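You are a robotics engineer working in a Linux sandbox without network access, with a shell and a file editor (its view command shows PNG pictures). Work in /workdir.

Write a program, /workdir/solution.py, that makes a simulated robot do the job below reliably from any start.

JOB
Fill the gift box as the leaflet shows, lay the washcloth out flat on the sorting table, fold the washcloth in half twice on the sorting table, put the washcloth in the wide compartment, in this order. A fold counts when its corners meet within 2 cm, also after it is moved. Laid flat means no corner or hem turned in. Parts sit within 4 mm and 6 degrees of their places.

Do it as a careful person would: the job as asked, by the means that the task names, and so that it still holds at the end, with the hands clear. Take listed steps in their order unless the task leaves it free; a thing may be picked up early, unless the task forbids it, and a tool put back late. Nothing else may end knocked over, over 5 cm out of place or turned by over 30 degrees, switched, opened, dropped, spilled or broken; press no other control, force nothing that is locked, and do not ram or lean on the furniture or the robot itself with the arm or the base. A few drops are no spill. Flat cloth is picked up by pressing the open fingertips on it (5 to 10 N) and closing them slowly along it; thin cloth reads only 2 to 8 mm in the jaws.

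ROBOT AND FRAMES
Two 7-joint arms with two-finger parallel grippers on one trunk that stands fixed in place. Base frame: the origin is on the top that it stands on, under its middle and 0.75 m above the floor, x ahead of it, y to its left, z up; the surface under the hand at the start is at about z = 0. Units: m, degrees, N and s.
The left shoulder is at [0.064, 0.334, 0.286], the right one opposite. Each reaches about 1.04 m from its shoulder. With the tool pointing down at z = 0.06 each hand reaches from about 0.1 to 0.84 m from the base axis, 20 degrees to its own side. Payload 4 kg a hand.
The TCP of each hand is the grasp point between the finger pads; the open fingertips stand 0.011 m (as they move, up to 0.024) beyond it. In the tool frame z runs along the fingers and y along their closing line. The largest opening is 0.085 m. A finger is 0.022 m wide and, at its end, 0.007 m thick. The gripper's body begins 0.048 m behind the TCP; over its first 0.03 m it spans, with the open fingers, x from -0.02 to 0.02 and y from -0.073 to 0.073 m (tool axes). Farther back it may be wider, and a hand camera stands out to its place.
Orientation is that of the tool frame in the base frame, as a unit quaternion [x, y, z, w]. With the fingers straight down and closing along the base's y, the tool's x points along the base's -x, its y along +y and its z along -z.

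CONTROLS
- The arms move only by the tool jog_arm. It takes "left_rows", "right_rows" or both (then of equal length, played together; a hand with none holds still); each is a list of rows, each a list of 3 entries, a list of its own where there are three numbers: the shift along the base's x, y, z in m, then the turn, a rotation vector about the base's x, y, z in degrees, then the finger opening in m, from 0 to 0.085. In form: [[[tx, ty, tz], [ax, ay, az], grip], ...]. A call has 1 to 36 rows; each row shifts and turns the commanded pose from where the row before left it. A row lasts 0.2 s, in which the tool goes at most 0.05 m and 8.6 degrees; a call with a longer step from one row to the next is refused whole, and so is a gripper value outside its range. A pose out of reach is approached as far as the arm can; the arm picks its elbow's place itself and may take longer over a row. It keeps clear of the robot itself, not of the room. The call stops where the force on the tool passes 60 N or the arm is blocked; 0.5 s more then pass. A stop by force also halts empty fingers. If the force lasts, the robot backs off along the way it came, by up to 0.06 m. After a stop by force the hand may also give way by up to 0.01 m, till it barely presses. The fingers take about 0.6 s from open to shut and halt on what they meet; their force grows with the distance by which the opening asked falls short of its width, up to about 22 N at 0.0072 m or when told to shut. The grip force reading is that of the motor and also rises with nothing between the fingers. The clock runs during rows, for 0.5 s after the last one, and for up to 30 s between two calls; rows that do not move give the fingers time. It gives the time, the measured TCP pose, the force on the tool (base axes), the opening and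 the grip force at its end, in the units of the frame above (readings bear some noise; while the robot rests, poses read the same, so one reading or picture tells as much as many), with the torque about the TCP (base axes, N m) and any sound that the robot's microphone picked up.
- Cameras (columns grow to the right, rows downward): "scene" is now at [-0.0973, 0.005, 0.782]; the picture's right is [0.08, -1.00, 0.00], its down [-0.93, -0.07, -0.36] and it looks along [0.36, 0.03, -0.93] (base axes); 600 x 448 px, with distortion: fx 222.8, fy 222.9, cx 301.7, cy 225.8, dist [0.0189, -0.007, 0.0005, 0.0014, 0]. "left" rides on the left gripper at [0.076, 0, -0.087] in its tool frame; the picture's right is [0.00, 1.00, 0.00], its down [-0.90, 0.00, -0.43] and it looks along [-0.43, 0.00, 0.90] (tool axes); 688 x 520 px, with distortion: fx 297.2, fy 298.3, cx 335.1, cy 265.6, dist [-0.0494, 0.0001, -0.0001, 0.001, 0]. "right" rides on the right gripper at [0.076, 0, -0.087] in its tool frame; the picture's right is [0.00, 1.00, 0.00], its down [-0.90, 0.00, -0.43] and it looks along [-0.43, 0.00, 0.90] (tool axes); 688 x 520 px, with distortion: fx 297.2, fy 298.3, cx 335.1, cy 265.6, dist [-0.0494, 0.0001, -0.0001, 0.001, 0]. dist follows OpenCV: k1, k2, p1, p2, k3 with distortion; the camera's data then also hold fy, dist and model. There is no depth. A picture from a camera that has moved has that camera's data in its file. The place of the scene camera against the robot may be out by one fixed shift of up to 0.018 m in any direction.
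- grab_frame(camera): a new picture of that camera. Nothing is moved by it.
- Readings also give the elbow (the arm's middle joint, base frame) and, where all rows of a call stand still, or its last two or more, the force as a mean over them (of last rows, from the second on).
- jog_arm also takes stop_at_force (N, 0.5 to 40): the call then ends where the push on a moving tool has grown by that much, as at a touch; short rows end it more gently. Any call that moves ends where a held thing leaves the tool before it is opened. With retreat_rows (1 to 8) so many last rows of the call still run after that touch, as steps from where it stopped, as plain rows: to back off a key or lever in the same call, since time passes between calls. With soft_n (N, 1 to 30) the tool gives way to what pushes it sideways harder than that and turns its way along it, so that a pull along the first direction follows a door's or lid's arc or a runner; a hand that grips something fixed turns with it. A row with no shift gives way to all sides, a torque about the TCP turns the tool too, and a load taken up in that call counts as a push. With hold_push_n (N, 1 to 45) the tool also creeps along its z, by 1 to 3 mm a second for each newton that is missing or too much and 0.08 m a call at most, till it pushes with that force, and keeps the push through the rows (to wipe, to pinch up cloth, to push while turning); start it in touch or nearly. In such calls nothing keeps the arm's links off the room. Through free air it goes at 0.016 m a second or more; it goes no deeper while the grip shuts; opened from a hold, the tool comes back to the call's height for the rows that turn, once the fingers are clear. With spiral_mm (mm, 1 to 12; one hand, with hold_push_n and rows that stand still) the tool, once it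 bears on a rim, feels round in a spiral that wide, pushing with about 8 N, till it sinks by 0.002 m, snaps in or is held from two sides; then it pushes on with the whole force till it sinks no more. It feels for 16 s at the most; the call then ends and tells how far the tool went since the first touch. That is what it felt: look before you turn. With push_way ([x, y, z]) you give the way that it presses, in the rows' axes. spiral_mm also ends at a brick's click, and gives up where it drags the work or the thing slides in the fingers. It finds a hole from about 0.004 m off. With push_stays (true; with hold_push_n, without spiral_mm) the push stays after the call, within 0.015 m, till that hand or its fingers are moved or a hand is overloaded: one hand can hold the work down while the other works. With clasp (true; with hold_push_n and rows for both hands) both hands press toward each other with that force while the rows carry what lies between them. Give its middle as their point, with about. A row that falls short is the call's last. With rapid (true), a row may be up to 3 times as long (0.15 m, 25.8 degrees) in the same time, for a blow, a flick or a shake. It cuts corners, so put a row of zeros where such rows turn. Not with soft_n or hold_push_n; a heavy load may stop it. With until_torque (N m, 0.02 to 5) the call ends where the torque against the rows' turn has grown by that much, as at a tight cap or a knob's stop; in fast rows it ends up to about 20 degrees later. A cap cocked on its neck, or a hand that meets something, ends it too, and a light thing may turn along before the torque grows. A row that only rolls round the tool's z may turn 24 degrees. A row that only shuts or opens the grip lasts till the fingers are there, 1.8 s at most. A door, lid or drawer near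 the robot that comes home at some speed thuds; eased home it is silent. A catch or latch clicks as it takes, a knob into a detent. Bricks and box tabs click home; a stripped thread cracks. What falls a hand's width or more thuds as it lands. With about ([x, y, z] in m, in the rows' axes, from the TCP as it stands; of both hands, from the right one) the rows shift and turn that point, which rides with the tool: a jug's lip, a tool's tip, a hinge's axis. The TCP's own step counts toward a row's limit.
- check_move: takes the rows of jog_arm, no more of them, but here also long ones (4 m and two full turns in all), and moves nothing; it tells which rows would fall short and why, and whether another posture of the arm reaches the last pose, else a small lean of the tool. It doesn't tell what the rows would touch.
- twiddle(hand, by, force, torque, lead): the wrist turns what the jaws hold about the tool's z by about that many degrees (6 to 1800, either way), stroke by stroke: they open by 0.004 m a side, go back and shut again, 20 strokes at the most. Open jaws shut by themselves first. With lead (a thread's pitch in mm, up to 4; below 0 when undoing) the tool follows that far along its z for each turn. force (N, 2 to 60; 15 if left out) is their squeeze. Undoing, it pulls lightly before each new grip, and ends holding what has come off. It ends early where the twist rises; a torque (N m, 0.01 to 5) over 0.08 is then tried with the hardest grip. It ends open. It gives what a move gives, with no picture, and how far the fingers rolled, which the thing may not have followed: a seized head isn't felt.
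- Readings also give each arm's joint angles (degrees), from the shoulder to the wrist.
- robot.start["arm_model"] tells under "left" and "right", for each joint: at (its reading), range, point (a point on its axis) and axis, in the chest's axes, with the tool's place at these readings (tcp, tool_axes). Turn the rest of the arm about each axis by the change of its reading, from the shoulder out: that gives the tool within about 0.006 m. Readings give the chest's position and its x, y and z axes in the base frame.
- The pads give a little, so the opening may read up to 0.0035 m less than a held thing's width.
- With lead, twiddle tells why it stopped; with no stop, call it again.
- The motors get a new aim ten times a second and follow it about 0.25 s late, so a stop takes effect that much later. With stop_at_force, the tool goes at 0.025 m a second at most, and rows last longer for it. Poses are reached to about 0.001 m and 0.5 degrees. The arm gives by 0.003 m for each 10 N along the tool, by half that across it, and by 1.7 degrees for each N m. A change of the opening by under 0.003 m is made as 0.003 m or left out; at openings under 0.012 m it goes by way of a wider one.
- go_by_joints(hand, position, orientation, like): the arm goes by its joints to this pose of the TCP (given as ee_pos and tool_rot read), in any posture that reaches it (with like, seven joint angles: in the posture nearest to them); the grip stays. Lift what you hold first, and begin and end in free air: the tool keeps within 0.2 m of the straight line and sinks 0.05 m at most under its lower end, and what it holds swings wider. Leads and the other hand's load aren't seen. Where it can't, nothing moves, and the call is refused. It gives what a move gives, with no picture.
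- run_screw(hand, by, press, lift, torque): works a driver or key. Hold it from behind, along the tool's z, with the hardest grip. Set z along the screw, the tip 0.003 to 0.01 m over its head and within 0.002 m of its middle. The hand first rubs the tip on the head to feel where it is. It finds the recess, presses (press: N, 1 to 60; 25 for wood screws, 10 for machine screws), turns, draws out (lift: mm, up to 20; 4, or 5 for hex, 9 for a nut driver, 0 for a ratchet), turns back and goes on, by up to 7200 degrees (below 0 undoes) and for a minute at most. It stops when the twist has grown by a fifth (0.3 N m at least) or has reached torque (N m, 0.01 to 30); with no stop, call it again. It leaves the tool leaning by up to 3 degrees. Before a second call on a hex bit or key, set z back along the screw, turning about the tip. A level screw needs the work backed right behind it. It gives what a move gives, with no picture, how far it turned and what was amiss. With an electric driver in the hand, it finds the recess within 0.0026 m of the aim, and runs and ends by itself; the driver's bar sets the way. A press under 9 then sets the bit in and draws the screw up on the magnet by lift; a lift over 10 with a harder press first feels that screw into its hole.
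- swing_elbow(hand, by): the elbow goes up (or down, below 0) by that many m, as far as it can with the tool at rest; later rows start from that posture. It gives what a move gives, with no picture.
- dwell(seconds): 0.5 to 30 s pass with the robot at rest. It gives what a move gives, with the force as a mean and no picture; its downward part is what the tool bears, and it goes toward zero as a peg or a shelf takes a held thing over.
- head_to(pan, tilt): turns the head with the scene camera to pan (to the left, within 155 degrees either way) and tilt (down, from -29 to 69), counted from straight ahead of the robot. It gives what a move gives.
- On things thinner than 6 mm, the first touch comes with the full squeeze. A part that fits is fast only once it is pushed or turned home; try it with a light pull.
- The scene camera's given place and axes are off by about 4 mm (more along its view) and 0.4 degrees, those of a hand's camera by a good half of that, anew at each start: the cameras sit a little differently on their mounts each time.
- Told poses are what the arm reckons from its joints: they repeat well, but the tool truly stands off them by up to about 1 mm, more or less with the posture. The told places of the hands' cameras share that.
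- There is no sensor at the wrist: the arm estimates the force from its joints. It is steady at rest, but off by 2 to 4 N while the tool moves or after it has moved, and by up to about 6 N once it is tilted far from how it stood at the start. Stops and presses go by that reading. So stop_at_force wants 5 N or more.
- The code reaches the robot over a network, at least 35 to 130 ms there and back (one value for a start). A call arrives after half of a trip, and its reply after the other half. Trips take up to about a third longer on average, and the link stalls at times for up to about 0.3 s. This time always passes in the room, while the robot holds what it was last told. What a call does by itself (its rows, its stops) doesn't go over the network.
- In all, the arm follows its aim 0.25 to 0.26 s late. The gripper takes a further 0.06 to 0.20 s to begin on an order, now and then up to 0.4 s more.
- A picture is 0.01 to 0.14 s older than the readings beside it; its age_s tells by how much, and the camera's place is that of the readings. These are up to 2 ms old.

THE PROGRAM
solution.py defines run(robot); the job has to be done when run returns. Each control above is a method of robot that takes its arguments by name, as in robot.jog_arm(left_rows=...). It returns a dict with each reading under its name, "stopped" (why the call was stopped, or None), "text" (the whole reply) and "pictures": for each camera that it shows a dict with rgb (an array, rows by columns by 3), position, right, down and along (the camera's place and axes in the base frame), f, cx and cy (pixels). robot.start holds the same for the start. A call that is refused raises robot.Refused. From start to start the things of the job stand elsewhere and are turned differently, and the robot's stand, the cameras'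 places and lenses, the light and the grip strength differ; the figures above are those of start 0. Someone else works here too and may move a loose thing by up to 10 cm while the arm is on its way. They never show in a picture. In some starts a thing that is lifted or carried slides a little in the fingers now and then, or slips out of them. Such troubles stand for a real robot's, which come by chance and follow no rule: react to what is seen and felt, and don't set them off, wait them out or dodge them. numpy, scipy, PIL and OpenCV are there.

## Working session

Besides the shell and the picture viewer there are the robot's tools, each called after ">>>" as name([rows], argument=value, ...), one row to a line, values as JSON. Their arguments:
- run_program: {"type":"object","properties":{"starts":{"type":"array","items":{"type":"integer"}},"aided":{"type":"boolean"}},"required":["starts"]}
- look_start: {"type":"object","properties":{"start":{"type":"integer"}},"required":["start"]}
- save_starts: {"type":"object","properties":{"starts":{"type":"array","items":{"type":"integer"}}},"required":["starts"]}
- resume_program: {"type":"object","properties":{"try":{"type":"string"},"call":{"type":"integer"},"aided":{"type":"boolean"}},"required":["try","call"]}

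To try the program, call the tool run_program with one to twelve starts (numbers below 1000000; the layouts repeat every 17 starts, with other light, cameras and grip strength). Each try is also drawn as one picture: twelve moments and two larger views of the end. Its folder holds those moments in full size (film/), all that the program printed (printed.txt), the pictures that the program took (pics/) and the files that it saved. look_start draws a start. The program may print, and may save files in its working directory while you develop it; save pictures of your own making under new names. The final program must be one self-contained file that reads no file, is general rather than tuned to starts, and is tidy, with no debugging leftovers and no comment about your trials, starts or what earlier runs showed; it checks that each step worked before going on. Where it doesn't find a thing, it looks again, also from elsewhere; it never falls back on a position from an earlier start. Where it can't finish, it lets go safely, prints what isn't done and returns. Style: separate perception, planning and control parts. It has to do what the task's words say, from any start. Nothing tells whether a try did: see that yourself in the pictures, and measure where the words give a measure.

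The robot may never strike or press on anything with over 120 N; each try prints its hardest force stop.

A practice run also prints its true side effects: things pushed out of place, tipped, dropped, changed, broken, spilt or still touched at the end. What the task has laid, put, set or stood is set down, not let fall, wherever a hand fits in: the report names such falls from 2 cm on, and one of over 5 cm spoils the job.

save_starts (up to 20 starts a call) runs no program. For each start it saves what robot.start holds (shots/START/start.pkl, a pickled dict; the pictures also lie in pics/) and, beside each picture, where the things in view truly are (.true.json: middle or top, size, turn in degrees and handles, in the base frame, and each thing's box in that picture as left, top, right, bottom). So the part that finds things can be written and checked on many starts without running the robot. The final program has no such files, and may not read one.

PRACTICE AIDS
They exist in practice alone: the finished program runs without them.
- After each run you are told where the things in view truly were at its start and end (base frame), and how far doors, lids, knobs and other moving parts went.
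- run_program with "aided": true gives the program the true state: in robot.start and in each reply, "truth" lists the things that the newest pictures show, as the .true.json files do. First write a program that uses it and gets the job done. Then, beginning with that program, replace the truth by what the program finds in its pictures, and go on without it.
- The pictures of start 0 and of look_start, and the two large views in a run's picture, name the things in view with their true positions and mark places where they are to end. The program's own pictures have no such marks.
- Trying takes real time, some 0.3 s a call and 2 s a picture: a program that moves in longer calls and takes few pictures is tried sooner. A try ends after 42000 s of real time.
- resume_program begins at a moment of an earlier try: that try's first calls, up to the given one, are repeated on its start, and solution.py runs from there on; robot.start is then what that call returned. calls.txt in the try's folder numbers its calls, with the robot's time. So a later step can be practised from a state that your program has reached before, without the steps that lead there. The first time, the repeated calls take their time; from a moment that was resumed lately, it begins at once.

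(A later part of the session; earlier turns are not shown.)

```bash
cd /workdir && ls && ls src dev && wc -l src/*.py && cat src/a_head.py src/b_geometry.py src/c_control.py
```

```text
dev
pics
runs
shots
solution.py
src
start0
tmp
dev:
base0.py
build.py
crop.py
layouts.py
mk.sh
mock.py
mont.py
run_flat.py
sub.py

src:
a_head.py
b_geometry.py
c_control.py
d_view.py
h_cloth_seen.py
j_room.py
k_cloth_plan.py
p_cloth_job.py
y_debug.py
   38 src/a_head.py
  119 src/b_geometry.py
  111 src/c_control.py
   90 src/d_view.py
  129 src/h_cloth_seen.py
  130 src/j_room.py
  138 src/k_cloth_plan.py
  207 src/p_cloth_job.py
   50 src/y_debug.py
 1012 total
"""Fill the gift box as its leaflet shows, then flatten, fold and pack the washcloth.

Parts: geometry, control (Arms), perception (views, box, parts, leaflet, cloth), planning
(Room and the plan_* functions) and the job itself. Units are metres, degrees and newtons.
"""
import copy
import itertools
import math
from dataclasses import dataclass, replace
from functools import cached_property

import cv2
import numpy as np
from scipy import ndimage
from scipy.optimize import least_squares, linear_sum_assignment
from scipy.spatial.transform import Rotation

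HANDS = ("left", "right")
OTHER = {"left": "right", "right": "left"}

# The robot's own build.
SHOULDER = {"left": np.array([0.06, 0.33, 0.286]), "right": np.array([0.06, -0.33, 0.286])}
UPPER_ARM, FOREARM, WRIST_TO_TCP = 0.4208, 0.3143, 0.3095
POST_RADIUS = 0.046
WIDE_OPEN = 0.085
CAMERA_OFFSET, CAMERA_HEIGHT = 0.076, 0.087

# The things of the job.
BOX_HALF = np.array([0.089, 0.1425])
BOX_FLOOR, BOX_RIM, BOX_WALL = 0.010, 0.056, 0.004
LEAFLET_HALF_WIDTH, LEAFLET_DEPTH, LEAFLET_RIDGE, LEAFLET_HEIGHT = 0.21, 0.193, 0.157, 0.265
CLOTH_SIDE = 0.264


class Failed(Exception):
    """A step did not work out; the text says which."""


# ======================================================================================
# Geometry
# ======================================================================================

UP = np.array([0.0, 0.0, 1.0])


def unit(angle):
    """Level unit vector at a bearing."""
    return np.array([math.cos(math.radians(angle)), math.sin(math.radians(angle)), 0.0])


def bearing(vector):
    return math.degrees(math.atan2(vector[1], vector[0]))


def wrap(angle, period=360.0):
    return (angle + period / 2) % period - period / 2


def at_height(point, z):
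    return np.array([point[0], point[1], z])


def span(a, b):
    """Level distance between two points."""
    return math.hypot(a[0] - b[0], a[1] - b[1])


@dataclass
class Frame:
    """A level frame: u along its yaw, v to the left of that, z up."""
    origin: np.ndarray
    yaw: float

    @property
    def axes(self):
        return np.array([unit(self.yaw), unit(self.yaw + 90), UP])

    def at(self, u, v, z=0.0):
        return self.to_base(np.array([u, v, z]))

    def to_base(self, points):
        return self.origin + np.asarray(points) @ self.axes

    def to_local(self, points):
        return (np.asarray(points) - self.origin) @ self.axes.T


def finger_length(opening):
    """How far the fingertips stand beyond the TCP."""
    return 0.024 - 0.013 * (opening / WIDE_OPEN) ** 2


@dataclass
class Pose:
    """A hand that points down, turned by `yaw` and then leant, with its opening.

    The camera sits on the side opposite to `yaw` and the fingers close square to it.
    `lean` is a level vector: the way the fingers point, as long as their angle.
    """
    p: np.ndarray
    yaw: float
    lean: np.ndarray = (0.0, 0.0, 0.0)
    grip: float = 0.0

    @property
    def rot(self):
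        tilt = Rotation.from_rotvec(np.cross(self.lean, UP), degrees=True)
        turn = Rotation.from_euler("z", self.yaw, degrees=True)
        return (tilt * turn).as_matrix() @ np.diag([-1.0, 1.0, -1.0])

    @property
    def tip(self):
        return self.p + self.rot[:, 2] * finger_length(self.grip)

    @classmethod
    def from_tip(cls, tip, yaw, lean=(0.0, 0.0, 0.0), grip=0.0):
        pose = cls(np.asarray(tip, float), yaw, np.asarray(lean, float), grip)
        return pose.shifted(-pose.rot[:, 2] * finger_length(grip))

    @classmethod
    def from_rotation(cls, p, rot, near_yaw, grip):
        way = rot[:, 2]
        lean = unit(bearing(way)) * math.degrees(math.acos(np.clip(-way[2], -1, 1)))
        upright = Rotation.from_rotvec(np.cross(UP, lean), degrees=True).apply(rot[:, 0])
        return cls(np.array(p, float), near_yaw + wrap(bearing(-upright) - near_yaw), lean, grip)

    def shifted(self, by):
        return replace(self, p=self.p + by)

    def raised(self, by):
        return self.shifted(UP * by)

    def opened(self, grip):
        return replace(self, grip=grip)

    def blend(self, other, share):
        def mix(a, b):
            return (1 - share) * np.asarray(a) + share * np.asarray(b)
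        return Pose(mix(self.p, other.p), float(mix(self.yaw, other.yaw)),
                    mix(self.lean, other.lean), other.grip)


def turn_between(a, b):
    return Rotation.from_matrix(b.rot @ a.rot.T).as_rotvec(degrees=True)


def wrist_bearing(hand, pose):
    """Bearing of the wrist from the shoulder; the yaw has one turn of travel from there."""
    return bearing(pose.p - WRIST_TO_TCP * pose.rot[:, 2] - SHOULDER[hand])


def wound(hand, pose):
    """The same pose with its yaw counted within the travel of the last joint."""
    start = wrist_bearing(hand, pose)
    return replace(pose, yaw=start + (pose.yaw - start) % 360)


# ======================================================================================
# Control
# ======================================================================================

class Stopped(Failed):
    """A move ended before its goal."""


class Arms:
    """Moves the hands through poses and keeps the latest readings."""

    ROWS_PER_CALL = 36
    TURN_PER_ROW = 8.0
    ARRIVED = 0.012

    def __init__(self, robot):
        self.robot = robot
        self.reading = robot.start
        self.mount = {hand: np.zeros(6) for hand in HANDS}
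        self.grip = {hand: min(self.opening(hand), WIDE_OPEN) for hand in HANDS}
        self.yaw = dict.fromkeys(HANDS, 0.0)
        self.yaw = {hand: wound(hand, self.pose(hand)).yaw for hand in HANDS}

    def pose(self, hand):
        rot = Rotation.from_quat(self.reading[hand + "_tool_rot"]).as_matrix()
        return Pose.from_rotation(self.reading[hand + "_ee_pos"], rot, self.yaw[hand],
                                  self.grip[hand])

    def opening(self, hand):
        return self.reading[hand + "_opening"]

    def force(self, hand):
        return np.array(self.reading[hand + "_ft_force"])

    def look(self, camera):
        reply = self.robot.grab_frame(camera=camera)
        log_picture(self, camera, reply) #DBG
        view = View(reply["pictures"][camera])
        return view.remounted(self.mount[camera]) if camera in HANDS else view

    def wait(self, seconds):
        self.reading = self.robot.dwell(seconds=seconds)

    def _steps(self, paths, step):
        """Cut the hands' paths, played leg by leg together, into poses one row apart."""
        steps = {hand: [self.pose(hand)] for hand in paths}
        for leg in zip(*paths.values()):
            starts = [poses[-1] for poses in steps.values()]
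            count = max(math.ceil(max(
                np.linalg.norm(b.p - a.p) / step, 1e-6,
                math.hypot(abs(b.yaw - a.yaw) + 0.1 * np.linalg.norm(np.subtract(b.lean, a.lean)),
                           np.linalg.norm(np.subtract(b.lean, a.lean))) / self.TURN_PER_ROW))
                for a, b in zip(starts, leg))
            for poses, a, b in zip(steps.values(), starts, leg):
                poses += [a.blend(b, (k + 1) / count) for k in range(count)]
        return steps

    @staticmethod
    def _rows(poses):
        return [[(b.p - a.p).tolist(), turn_between(a, b).tolist(), float(b.grip)]
                for a, b in zip(poses, poses[1:])]

    def _play(self, steps, **options):
        """One call. Returns why it ended early, or None."""
        rows = {hand + "_rows": self._rows(poses) for hand, poses in steps.items()}
        self.reading = self.robot.jog_arm(**rows, **options)
        trouble = self.reading["stopped"]
        for hand, poses in steps.items():
            now = self.pose(hand)
            nearest = min(poses[::-1], key=lambda q: np.linalg.norm(q.p - now.p)
                          + 0.002 * abs(wrap(q.yaw - now.yaw)))
            self.yaw[hand] = nearest.yaw
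            self.grip[hand] = nearest.grip if trouble else poses[-1].grip
            if not trouble and (np.linalg.norm(poses[-1].p - now.p) > self.ARRIVED
                                or np.linalg.norm(turn_between(now, poses[-1])) > 6):
                trouble = f"the {hand} arm fell short"
        log_jog(self, steps, trouble) #DBG
        return trouble

    def move(self, paths, step=0.045, **options):
        """Follow `paths` ({hand: [poses]}) at `step` metres a row; raises Stopped."""
        steps = self._steps(paths, step)
        for first in range(0, len(next(iter(steps.values()))) - 1, self.ROWS_PER_CALL):
            trouble = self._play({hand: poses[first:first + self.ROWS_PER_CALL + 1]
                                  for hand, poses in steps.items()}, **options)
            if trouble:
                raise Stopped(trouble)

    def go(self, hand, *poses, step=0.045, **options):
        self.move({hand: list(poses)}, step, **options)

    def probe(self, hand, goal, force=5.0, step=0.02):
        """Creep toward `goal`; True if the hand met something on the way."""
        return bool(self._play(self._steps({hand: [goal]}, step), stop_at_force=force))

    def set_grip(self, hand, opening):
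        self.go(hand, self.pose(hand).opened(opening))

    def can_follow(self, paths):
        """Ask the robot whether the paths are in reach and clear of its own body."""
        steps = self._steps(paths, 0.045)
        count = len(next(iter(steps.values()))) - 1
        picks = np.unique(np.linspace(0, count, min(count, 24) + 1).round().astype(int))
        rows = {hand + "_rows": self._rows([poses[k] for k in picks])
                for hand, poses in steps.items()}
        text = self.robot.check_move(**rows)["text"] #DBG
        if "every row is in reach" not in text: print("   check:", text[:260]) #DBG
        return "every row is in reach" in text #DBG
        return "every row is in reach" in self.robot.check_move(**rows)["text"]
```

```bash
cd /workdir && cat src/d_view.py src/h_cloth_seen.py
```

```text
# ======================================================================================
# Perception: cameras and colours
# ======================================================================================

class View:
    """A picture with its camera."""

    def __init__(self, picture):
        self.rgb = np.asarray(picture["rgb"])
        self.position = np.array(picture["position"], float)
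        axes = np.array([picture[key] for key in ("right", "down", "along")], float)
        self.axes = Rotation.from_matrix(axes).as_matrix()
        self.matrix = np.array([[picture["f"], 0, picture["cx"]],
                                [0, picture.get("fy", picture["f"]), picture["cy"]], [0, 0, 1]])
        self.dist = np.array(picture.get("dist", np.zeros(5)), float)

    def remounted(self, error):
        """This view with its camera shifted (m) and turned (rad) in its own axes."""
        view = copy.copy(self)
        view.position = self.position + error[:3] @ self.axes
        view.axes = Rotation.from_rotvec(error[3:]).as_matrix().T @ self.axes
        return view

    def project(self, points):
        local = (np.asarray(points) - self.position) @ self.axes.T
        depth = np.maximum(local[..., 2], 1e-4)
        x, y = local[..., 0] / depth, local[..., 1] / depth
        k1, k2, p1, p2 = self.dist[:4]
        r2 = np.minimum(x * x + y * y, 4.0)
        k = 1 + k1 * r2 + k2 * r2 * r2
        x, y = (x * k + 2 * p1 * x * y + p2 * (r2 + 2 * x * x),
                y * k + p1 * (r2 + 2 * y * y) + 2 * p2 * x * y)
        pixels = np.stack([x, y], -1) * np.diag(self.matrix)[:2] + self.matrix[:2, 2]
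        return np.clip(pixels, -1e4, 1e4)

    def rays(self, pixels):
        flat = cv2.undistortPoints(np.array(pixels, float).reshape(-1, 1, 2), self.matrix, self.dist)
        return np.column_stack([flat.reshape(-1, 2), np.ones(len(flat))]) @ self.axes

    def on_level(self, pixels, z):
        """Where the pixels' rays meet the level at height z."""
        rays = self.rays(pixels)
        return self.position + rays * (z - self.position[2]) / rays[:, 2:]

    @cached_property
    def log_rgb(self):
        return np.log(cv2.GaussianBlur(self.rgb.astype(np.float32), (0, 0), 0.7) + 4)

    @cached_property
    def magenta(self):
        """Red and blue against green: little changed by shadow or by warm or cold light."""
        return self.log_rgb @ np.float32([1, -2, 1])

    @cached_property
    def past_fingers(self):
        """The part of a hand camera's picture that open fingers leave free."""
        rows, columns = np.indices(self.rgb.shape[:2])
        x = (columns - self.matrix[0, 2]) / self.matrix[0, 0]
        y = (rows - self.matrix[1, 2]) / self.matrix[1, 1]
        return (y < 0.11) | ((abs(x) < 0.3) & (y < 0.58))

    def sample(self, image, points):
        """Values of `image` (as large as the picture) at points in the room; 0 outside."""
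        pixels = self.project(points).astype(np.float32)
        flat = pixels if pixels.ndim == 3 else pixels[None]
        values = cv2.remap(np.asarray(image, np.float32), flat[..., 0], flat[..., 1],
                           cv2.INTER_LINEAR)
        return values if pixels.ndim == 3 else values[0]


class Grid:
    """A raster on a level of the room, for pictures seen from straight above."""

    def __init__(self, frame, u_range, v_range, cell):
        self.frame, self.cell = frame, cell
        self.u, self.v = np.arange(*u_range, cell), np.arange(*v_range, cell)

    def points(self, z):
        u, v = np.meshgrid(self.u, self.v)
        return self.frame.to_base(np.stack([u, v, np.full_like(u, z)], -1))

    def to_base(self, cells, z=0.0):
        """Points in the room for (column, row) pairs."""
        local = np.asarray(cells, float) * self.cell + [self.u[0], self.v[0]]
        return self.frame.to_base(np.concatenate([local, np.full_like(local[..., :1], z)], -1))

    def to_cells(self, points):
        return (self.frame.to_local(points)[..., :2] - [self.u[0], self.v[0]]) / self.cell


# ======================================================================================
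# Perception: the washcloth
# ======================================================================================

PINK = 0.26


@dataclass
class Corner:
    """A convex corner of the cloth's outline."""
    point: np.ndarray
    inward: float
    angle: float
    blunt: float
    index: int

    @property
    def flaw(self):
        """0 for a crisp right angle, 1 and more for what is unlike the corner of a hem."""
        return max(abs(self.angle - 88) / 20, self.blunt / 0.006)


class Outline:
    """The cloth's rim on the table: evenly spaced points, anticlockwise."""

    SPACING = 0.002

    def __init__(self, points, seen):
        lengths = np.r_[0, np.cumsum(np.linalg.norm(np.diff(points, axis=0), axis=1))]
        along = np.arange(0, lengths[-1], self.SPACING)
        self.points = np.column_stack([np.interp(along, lengths, points[:, k]) for k in range(3)])
        self.seen = np.interp(along, lengths, seen.astype(float)) > 0.99
        moments = cv2.moments(self.points[:, :2].astype(np.float32) * 1000)
        self.area = moments["m00"] / 1e6
        self.centre = np.array([moments["m10"], moments["m01"], 0]) / moments["m00"] / 1000

    @property
    def whole(self):
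        return self.seen.mean() > 0.97

    def stretch(self, index, start, end):
        """Indices of the points from `start` to `end` metres along the rim from `index`."""
        steps = np.arange(round(start / self.SPACING), round(end / self.SPACING) + 1)
        return (index + steps) % len(self.points)

    def line(self, index, start, end):
        """Middle and direction of the rim over a stretch."""
        points = self.points[self.stretch(index, start, end)]
        way = np.linalg.svd(points - points.mean(0))[2][0]
        return points.mean(0), way * np.sign(way @ (points[-1] - points[0]))

    @cached_property
    def corners(self):
        reach = round(0.016 / self.SPACING)
        back = self.points - np.roll(self.points, reach, 0)
        ahead = np.roll(self.points, -reach, 0) - self.points
        turn = np.degrees(np.arctan2(np.cross(back, ahead)[:, 2], (back * ahead).sum(1)))
        peaks = (turn > 35) & (turn == ndimage.maximum_filter1d(turn, 2 * reach + 1, mode="wrap"))
        found = []
        for index in np.flatnonzero(peaks):
            if not self.seen[self.stretch(index, -0.012, 0.012)].all():
                continue
            (a, into), (b, out) = self.line(index, -0.03, -0.005), self.line(index, 0.005, 0.03)
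            angle = 180 - wrap(bearing(out) - bearing(into)) % 360
            if not 15 < angle < 150:
                continue
            apex = a + into * np.cross(b - a, out)[2] / np.cross(into, out)[2]
            inward = out - into
            near = self.points[self.stretch(index, -0.012, 0.012)]
            blunt = max(0.0, ((near - apex) @ unit(bearing(inward))).min())
            point = apex + unit(bearing(inward)) * max(0.0, blunt - 0.0015)
            found.append(Corner(point, bearing(inward), angle, blunt, int(index)))
        return found

    def corner_near(self, point, within):
        near = [corner for corner in self.corners if span(corner.point, point) < within]
        return min(near, key=lambda corner: span(corner.point, point), default=None)

    def rectangle(self):
        """Frame and sides of the tightest rectangle around the rim."""
        centre, sides, yaw = cv2.minAreaRect(self.points[:, :2].astype(np.float32) * 1000)
        return Frame(at_height(centre, 0) / 1000, yaw), np.array(sides) / 1000


def find_cloth(view, room, z=0.004, on_hand=True):
    """Outline of the largest pink patch on the table outside the box, or None."""
    bright = cv2.blur(view.rgb.max(2), (3, 3)) > 0.22 * np.median(view.rgb)
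    free = view.past_fingers if on_hand else np.ones_like(bright)
    pink = (view.magenta > PINK) & (view.log_rgb[..., 0] > view.log_rgb[..., 2] - 0.05)
    mask = cv2.morphologyEx((pink & bright & free).astype(np.uint8), cv2.MORPH_OPEN, np.ones((2, 2)))
    mask = np.roll(mask, (-1, -1), (0, 1)) | mask & pink
    open_view = cv2.erode((free & bright).astype(np.uint8), np.ones((7, 7)), borderValue=0)
    best = None
    for contour in cv2.findContours(mask, cv2.RETR_EXTERNAL, cv2.CHAIN_APPROX_NONE)[0]:
        pixels = contour[::-1 if cv2.contourArea(contour, True) > 0 else 1, 0]
        if cv2.contourArea(contour) < 150 or (view.rays(pixels)[:, 2] > -0.2).any():
            continue
        smooth = ndimage.gaussian_filter1d(pixels.astype(float), 1.0, axis=0, mode="wrap")
        outline = Outline(view.on_level(smooth, z), open_view[pixels[:, 1], pixels[:, 0]] > 0)
        if (outline.area > 0.0012 and not room.over_box(outline.centre)
                and (best is None or outline.area > best.area)):
            best = outline
    return best


def flat_corners(outline):
    """The four corners, anticlockwise, if the outline is that of the whole cloth lying flat."""
    corners = sorted((corner for corner in outline.corners if corner.flaw < 1.3),
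                     key=lambda corner: -span(corner.point, outline.centre))[:4]
    corners.sort(key=lambda corner: corner.index)
    if len(corners) < 4 or outline.area < 0.93 * CLOTH_SIDE ** 2:
        return None
    sides = [span(a.point, b.point) for a, b in zip(corners, corners[1:] + corners[:1])]
    return corners if min(sides) > CLOTH_SIDE - 0.018 else None


def hem_ends(outline, held):
    """Corners one hem's length from the held corner of a trailed cloth, the likeliest first."""
    found = []
    for corner in outline.corners:
        length = np.linalg.norm(corner.point - held)
        askew = abs(abs(wrap(bearing(held - corner.point) - corner.inward)) - 45)
        doubt = max(corner.flaw, abs(length - (CLOTH_SIDE - 0.018)) / 0.016, askew / 20)
        print("   side", ab(corner.point), "len %.3f ang %.0f blunt %.4f askew %.0f doubt %.2f" % (length, corner.angle, corner.blunt, askew, doubt), true_gap(corner.point)) #DBG
        if doubt < 1:
            found.append((doubt, corner))
    return [corner for _, corner in sorted(found, key=lambda pair: pair[0])]
```

```bash
cd /workdir && cat src/j_room.py src/k_cloth_plan.py
```

```text
# ======================================================================================
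# Planning: room and reach
# ======================================================================================

def hand_hull(opening):
    """Points on the outside of the gripper, its camera and the wrist, in the tool frame."""
    tip, half = finger_length(opening), opening / 2
    edge = np.array([[0.011, half + 0.007, tip], [0.011, half + 0.012, tip - 0.036],
                     [0.02, half + 0.029, tip - 0.041], [0.02, 0.063 + half / 4, -0.055],
                     [0.02, 0.063 + half / 4, -0.065], [0.03, 0.045, -0.085]])
    finger = np.concatenate([np.linspace(a, b, 5) for a, b in zip(edge, edge[1:])])
    fingers = [finger * [x, y, 1] for x in (-1, 0, 1) for y in (-1, 1)]
    blocks = [list(itertools.product(*sides)) for sides in (
        ((0.064, 0.098), (-0.016, 0.016), (-0.113, -0.08)),
        ((-0.056, -0.028), (-0.02, 0.02), (-0.117, -0.08)),
        ((0.078,), (-0.046, 0, 0.046), (-0.166, -0.14)))]
    wrist = [unit(angle) * POST_RADIUS + UP * z for angle in range(0, 360, 45)
             for z in np.arange(-0.31, -0.09, 0.035)]
    return np.concatenate(fingers + blocks + [wrist])


def block_distance(points, low, high):
    beyond = np.maximum(np.subtract(low, points), np.subtract(points, high))
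    return np.linalg.norm(np.maximum(beyond, 0), axis=-1) + np.minimum(beyond.max(-1), 0)


def post_distance(points, foot, radius, height):
    aside = np.linalg.norm(points[..., :2] - np.asarray(foot)[:2], axis=-1) - radius
    return np.maximum(aside, points[..., 2] - height)


class Room:
    """What the hands and the cloth have to keep clear of."""

    def __init__(self):
        self.leaflet = None
        self.box = None

    def over_box(self, point):
        return self.box is not None and (abs(self.box.to_local(point)[:2]) < BOX_HALF).all()

    @staticmethod
    def to_robot(points, reserve):
        mast = np.minimum(post_distance(points, (0, 0), POST_RADIUS, 0.06),
                          block_distance(points, (-0.1, -0.028, 0.05), (0.066, 0.028, 0.1)))
        pole = block_distance(points, (-0.12, -0.025, 0.1), (0.015, 0.025, 0.6))
        return np.minimum.reduce([mast, pole] + [
            post_distance(points, SHOULDER[hand], POST_RADIUS, 0.33) - reserve for hand in HANDS])

    def to_leaflet(self, points):
        u, v, z = np.moveaxis(self.leaflet.to_local(points), -1, 0)
        front = (z * LEAFLET_RIDGE - v * LEAFLET_HEIGHT) / math.hypot(LEAFLET_RIDGE, LEAFLET_HEIGHT)
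        faces = np.maximum.reduce([front, v - LEAFLET_DEPTH, z - LEAFLET_HEIGHT])
        side = abs(u) - LEAFLET_HALF_WIDTH
        return np.where((side > 0) & (faces > 0), np.hypot(side, faces), np.maximum(side, faces))

    def to_box(self, points):
        local = self.box.to_local(points)
        return np.minimum(
            block_distance(local, (*-BOX_HALF, -1), (*BOX_HALF, BOX_RIM)),
            block_distance(local, (*(-BOX_HALF - 0.012), -1), (*(BOX_HALF + 0.012), 0.02)))

    def distance(self, points, reserve=0.0):
        points = np.asarray(points)
        return np.minimum.reduce([self.to_robot(points, reserve), self.to_leaflet(points),
                                  self.to_box(points)])

    def clearance(self, *poses):
        """Least room around the hand; the robot keeps a reserve of its own from its posts."""
        hulls = [pose.p + hand_hull(pose.grip) @ pose.rot.T for pose in poses]
        return self.distance(np.concatenate(hulls), reserve=0.013).min()


def in_reach(hand, pose):
    """Whether the arm, elbow up, can take the pose with the yaw as it is counted."""
    way = pose.rot[:, 2]
    arm = pose.p - WRIST_TO_TCP * way - SHOULDER[hand]
    length = np.linalg.norm(arm)
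    if not 0.252 < length < UPPER_ARM + FOREARM - 0.008:
        return False
    along = arm / length
    across = UP - along * along[2]
    part = (length ** 2 + UPPER_ARM ** 2 - FOREARM ** 2) / (2 * length)
    elbow = along * part + across / np.linalg.norm(across) * math.sqrt(UPPER_ARM ** 2 - part ** 2)
    bend = math.degrees(math.acos(np.clip((arm - elbow) @ way / FOREARM, -1, 1)))
    return bend < 114 and 10 < pose.yaw - wrist_bearing(hand, pose) < 350


def leans(most, step=5):
    """Level lean vectors up to `most` degrees, the smallest first."""
    return [np.zeros(3)] + [unit(way) * size for size in range(step, most + 1, step)
                            for way in range(0, 360, 30)]


def plan_pose(room, hand, tip, yaw, lean=(0, 0, 0), grips=(0.0,), margin=0.008, most=40):
    """The pose nearest to the wanted lean that has its fingertips at `tip`, or None."""
    for extra in leans(most):
        poses = [Pose.from_tip(tip, yaw, extra + lean, grip) for grip in grips]
        if in_reach(hand, poses[0]) and room.clearance(*poses) > margin:
            return poses[0]
    return None


def plan_view(room, hand, target, height, yaws):
    """An open hand whose camera is `height` above `target`, with it in the free part of the picture."""
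    for extra in leans(30):
        for yaw in yaws:
            pose = Pose(np.zeros(3), yaw, extra, WIDE_OPEN)
            camera = pose.rot @ [CAMERA_OFFSET, 0, -CAMERA_HEIGHT]
            sight = pose.rot @ [-0.14, 0, 1]
            pose = wound(hand, pose.shifted(target - camera - sight * height))
            if in_reach(hand, pose) and room.clearance(pose) > 0.025:
                return pose
    raise Failed("no place to look from")


def plan_route(room, start, goal, lowest=0.09):
    """Poses that lead from `start` to `goal` over whatever stands between."""
    def clear(a, b):
        return room.clearance(*(a.blend(b, share) for share in np.linspace(0, 1, 13)))

    need = min(0.025, room.clearance(start) - 0.003, room.clearance(goal) - 0.003)
    for height in np.arange(lowest, 0.4, 0.04):
        up = start.raised(max(0.0, height - start.p[2]))
        over = goal.raised(max(0.0, height - goal.p[2]))
        if clear(up, over) > need:
            break
    return [pose for pose, end in ((up, start), (over, goal)) if pose.p[2] > end.p[2]] + [goal]


# ======================================================================================
# Planning: the washcloth
# ======================================================================================

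# The cloth is worked on between the camera mast and the post of the right arm.
LANE = at_height(SHOULDER["right"] / 2, 0)
PARKED = {"left": Pose(np.array([0.2, 0.22, 0.36]), 120.0, np.zeros(3), WIDE_OPEN),
          "right": Pose(np.array([0.42, -0.5, 0.3]), 150.0, np.zeros(3), WIDE_OPEN)}
INSET = 0.017


@dataclass
class Pinch:
    """One finger pins the cloth inside its rim and the other sweeps the rim against it."""
    point: np.ndarray
    inward: float
    yaw: float
    lean: np.ndarray
    depth: float = 0.024
    opening: float = 0.035

    def pose(self, opening, z=0.0):
        pose = Pose.from_tip(at_height(self.point + unit(self.inward) * self.depth, z),
                             self.yaw, self.lean, opening)
        across = pose.rot[:, 1] * np.sign(pose.rot[:, 1] @ unit(self.inward))
        return pose.shifted(-across * opening / 2)


def plan_pinch(room, hand, point, inward, suits=None, lean=2.0, swings=(0, 15, -15), **size):
    """The best pinch of the rim at `point` that is clear and that `suits` what follows."""
    options = sorted(itertools.product(swings, (0, -3, 4), (0, 5, -5, 10, -10, 15, -15)),
                     key=lambda o: abs(o[0]) / 3 + abs(o[1]) + abs(o[2]))
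    for swing, more, aside in options:
        way = inward + swing
        for side in (90, -90):
            pinch = Pinch(point, way, way + side,
                          unit(way) * (lean + more) + unit(way + 90) * aside, **size)
            pinch.yaw = wound(hand, pinch.pose(0.0)).yaw
            poses = [pinch.pose(pinch.opening, 0.003), pinch.pose(0.0, 0.003)]
            if (all(in_reach(hand, pose) for pose in poses + [poses[0].raised(0.07)])
                    and room.clearance(*poses) > 0.004 and (suits is None or suits(pinch))):
                return pinch
    return None


def plan_lane(room):
    """The longest free strip of table through the lane: its near end, far end and bearing."""
    best = None
    for way in range(-24, 13, 3):
        along = np.arange(0.1, 0.31, 0.005)
        free = room.distance(LANE + along[:, None] * unit(way) + UP * 0.01) > 0.055
        length = along[np.argmin(np.r_[free[:-1], False])]
        if best is None or length - 0.0005 * abs(way + 6) > best[0]:
            best = length - 0.0005 * abs(way + 6), LANE + unit(way) * length, way
    _, far, way = best
    return far - unit(way) * 0.35, far, way


def plan_trail(room, hand, lane):
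    """Poses that hang the held cloth over one end of the lane and trail it to the other."""
    near, far, way = lane
    start, end = (far, near) if hand == "left" else (near, far)
    yaws = (way + 265, way + 245) if hand == "left" else (way + 270, way + 270)
    marks = [(0.0, 0.385), (0.01, 0.35), (0.12, 0.25), (0.18, 0.195), (0.24, 0.14), (0.345, 0.035)]
    poses, lean = [], np.zeros(3)
    for along, z in marks:
        tip = start + unit(bearing(end - start)) * along + UP * z
        pose = plan_pose(room, hand, tip, np.interp(along, (0, 0.345), yaws), lean * 0.7)
        if pose is None:
            raise Failed("no room to trail the cloth")
        poses.append(pose)
        lean = pose.lean
    return poses


def plan_spread(room):
    """Where the flat cloth has most room. The frame's v points from the robot to the leaflet."""
    side = np.linspace(-1, 1, 11)
    rim = np.concatenate([np.column_stack(pair) for one in (np.ones(11), -np.ones(11))
                          for pair in ((side, one), (one, side))]) * CLOTH_SIDE / 2
    rim = np.column_stack([rim, np.full(len(rim), 0.003)])
    u, v = np.meshgrid(np.arange(-0.08, 0.081, 0.008), np.arange(-0.03, 0.031, 0.002))
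    shifts = np.column_stack([u.ravel(), v.ravel(), np.zeros(u.size)])
    best = None
    for turn in range(-12, 13, 3):
        post = Frame(at_height(SHOULDER["right"], 0), room.leaflet.yaw + turn)
        centres = post.to_base(shifts + [-0.05, POST_RADIUS + CLOTH_SIDE / 2 + 0.02, 0])
        points = centres[:, None] + rim @ post.axes
        far_corners = room.to_leaflet(points[:, [0, 10]]).min(1) - 0.008
        mast = np.linalg.norm(points[..., :2], axis=-1).min(1) - POST_RADIUS
        tight = np.minimum(room.distance(points).min(1), far_corners)
        score = (np.minimum(tight, 0.02) + 0.15 * np.minimum(mast, 0.05)
                 + 0.1 * np.minimum(room.to_box(points).min(1), 0.04) - 0.0001 * abs(turn))
        if best is None or score.max() > best[0]:
            best = score.max(), Frame(centres[score.argmax()], post.yaw)
    return best[1]


SIDE = {"left": -1, "right": 1}


def square_yaw(hand, pinch_yaw, inward, hem, wanted_hem):
    """Yaw at which a hem that leaves the jaws toward `hem` runs flat toward `wanted_hem`."""
    ridge_end = inward + math.copysign(90, wrap(hem - inward))
    return pinch_yaw + wrap(wanted_hem - hem) + wrap(hem - ridge_end)


def plan_set_down(room, hand, tip, square, turn, lean):
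    """Pose that sets a held corner down, turned from the `square` yaw by as much of `turn` as fits."""
    for most in (15, 40):
        for share in (1.0, 0.6, 1.4, 1.8, 0.2):
            pose = plan_pose(room, hand, tip, square + turn * share, lean, (0.0, 0.018), 0.003, most)
            if pose is not None:
                return pose
    raise Failed("no room to set the cloth down")


def plan_lay(room, spread, squares, width):
    """Paths on which both hands hang the cloth by one hem and lay it down on `spread`."""
    hanging = CLOTH_SIDE - 0.011
    paths = {}
    for hand in HANDS:
        def tip(along, z):
            return spread.at(SIDE[hand] * width / 2, along - CLOTH_SIDE / 2, z)
        back = unit(spread.yaw - 90)
        end = plan_set_down(room, hand, tip(hanging - 0.004, 0.007), squares[hand],
                            -45 * SIDE[hand], back * 5)
        paths[hand] = [
            Pose.from_tip(tip(0.1, 0.3), squares[hand], back * 25),
            Pose.from_tip(tip(0.004, hanging + 0.022), squares[hand], back * 35),
            Pose.from_tip(tip(0.007, hanging + 0.007), squares[hand], back * 35),
            Pose.from_tip(tip(0.09, hanging - 0.075), squares[hand], back * 30),
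            Pose.from_tip(tip(0.184, hanging - 0.17), (2 * squares[hand] + end.yaw) / 3,
                          back * 15 + end.lean / 2),
            end]
    return paths
```

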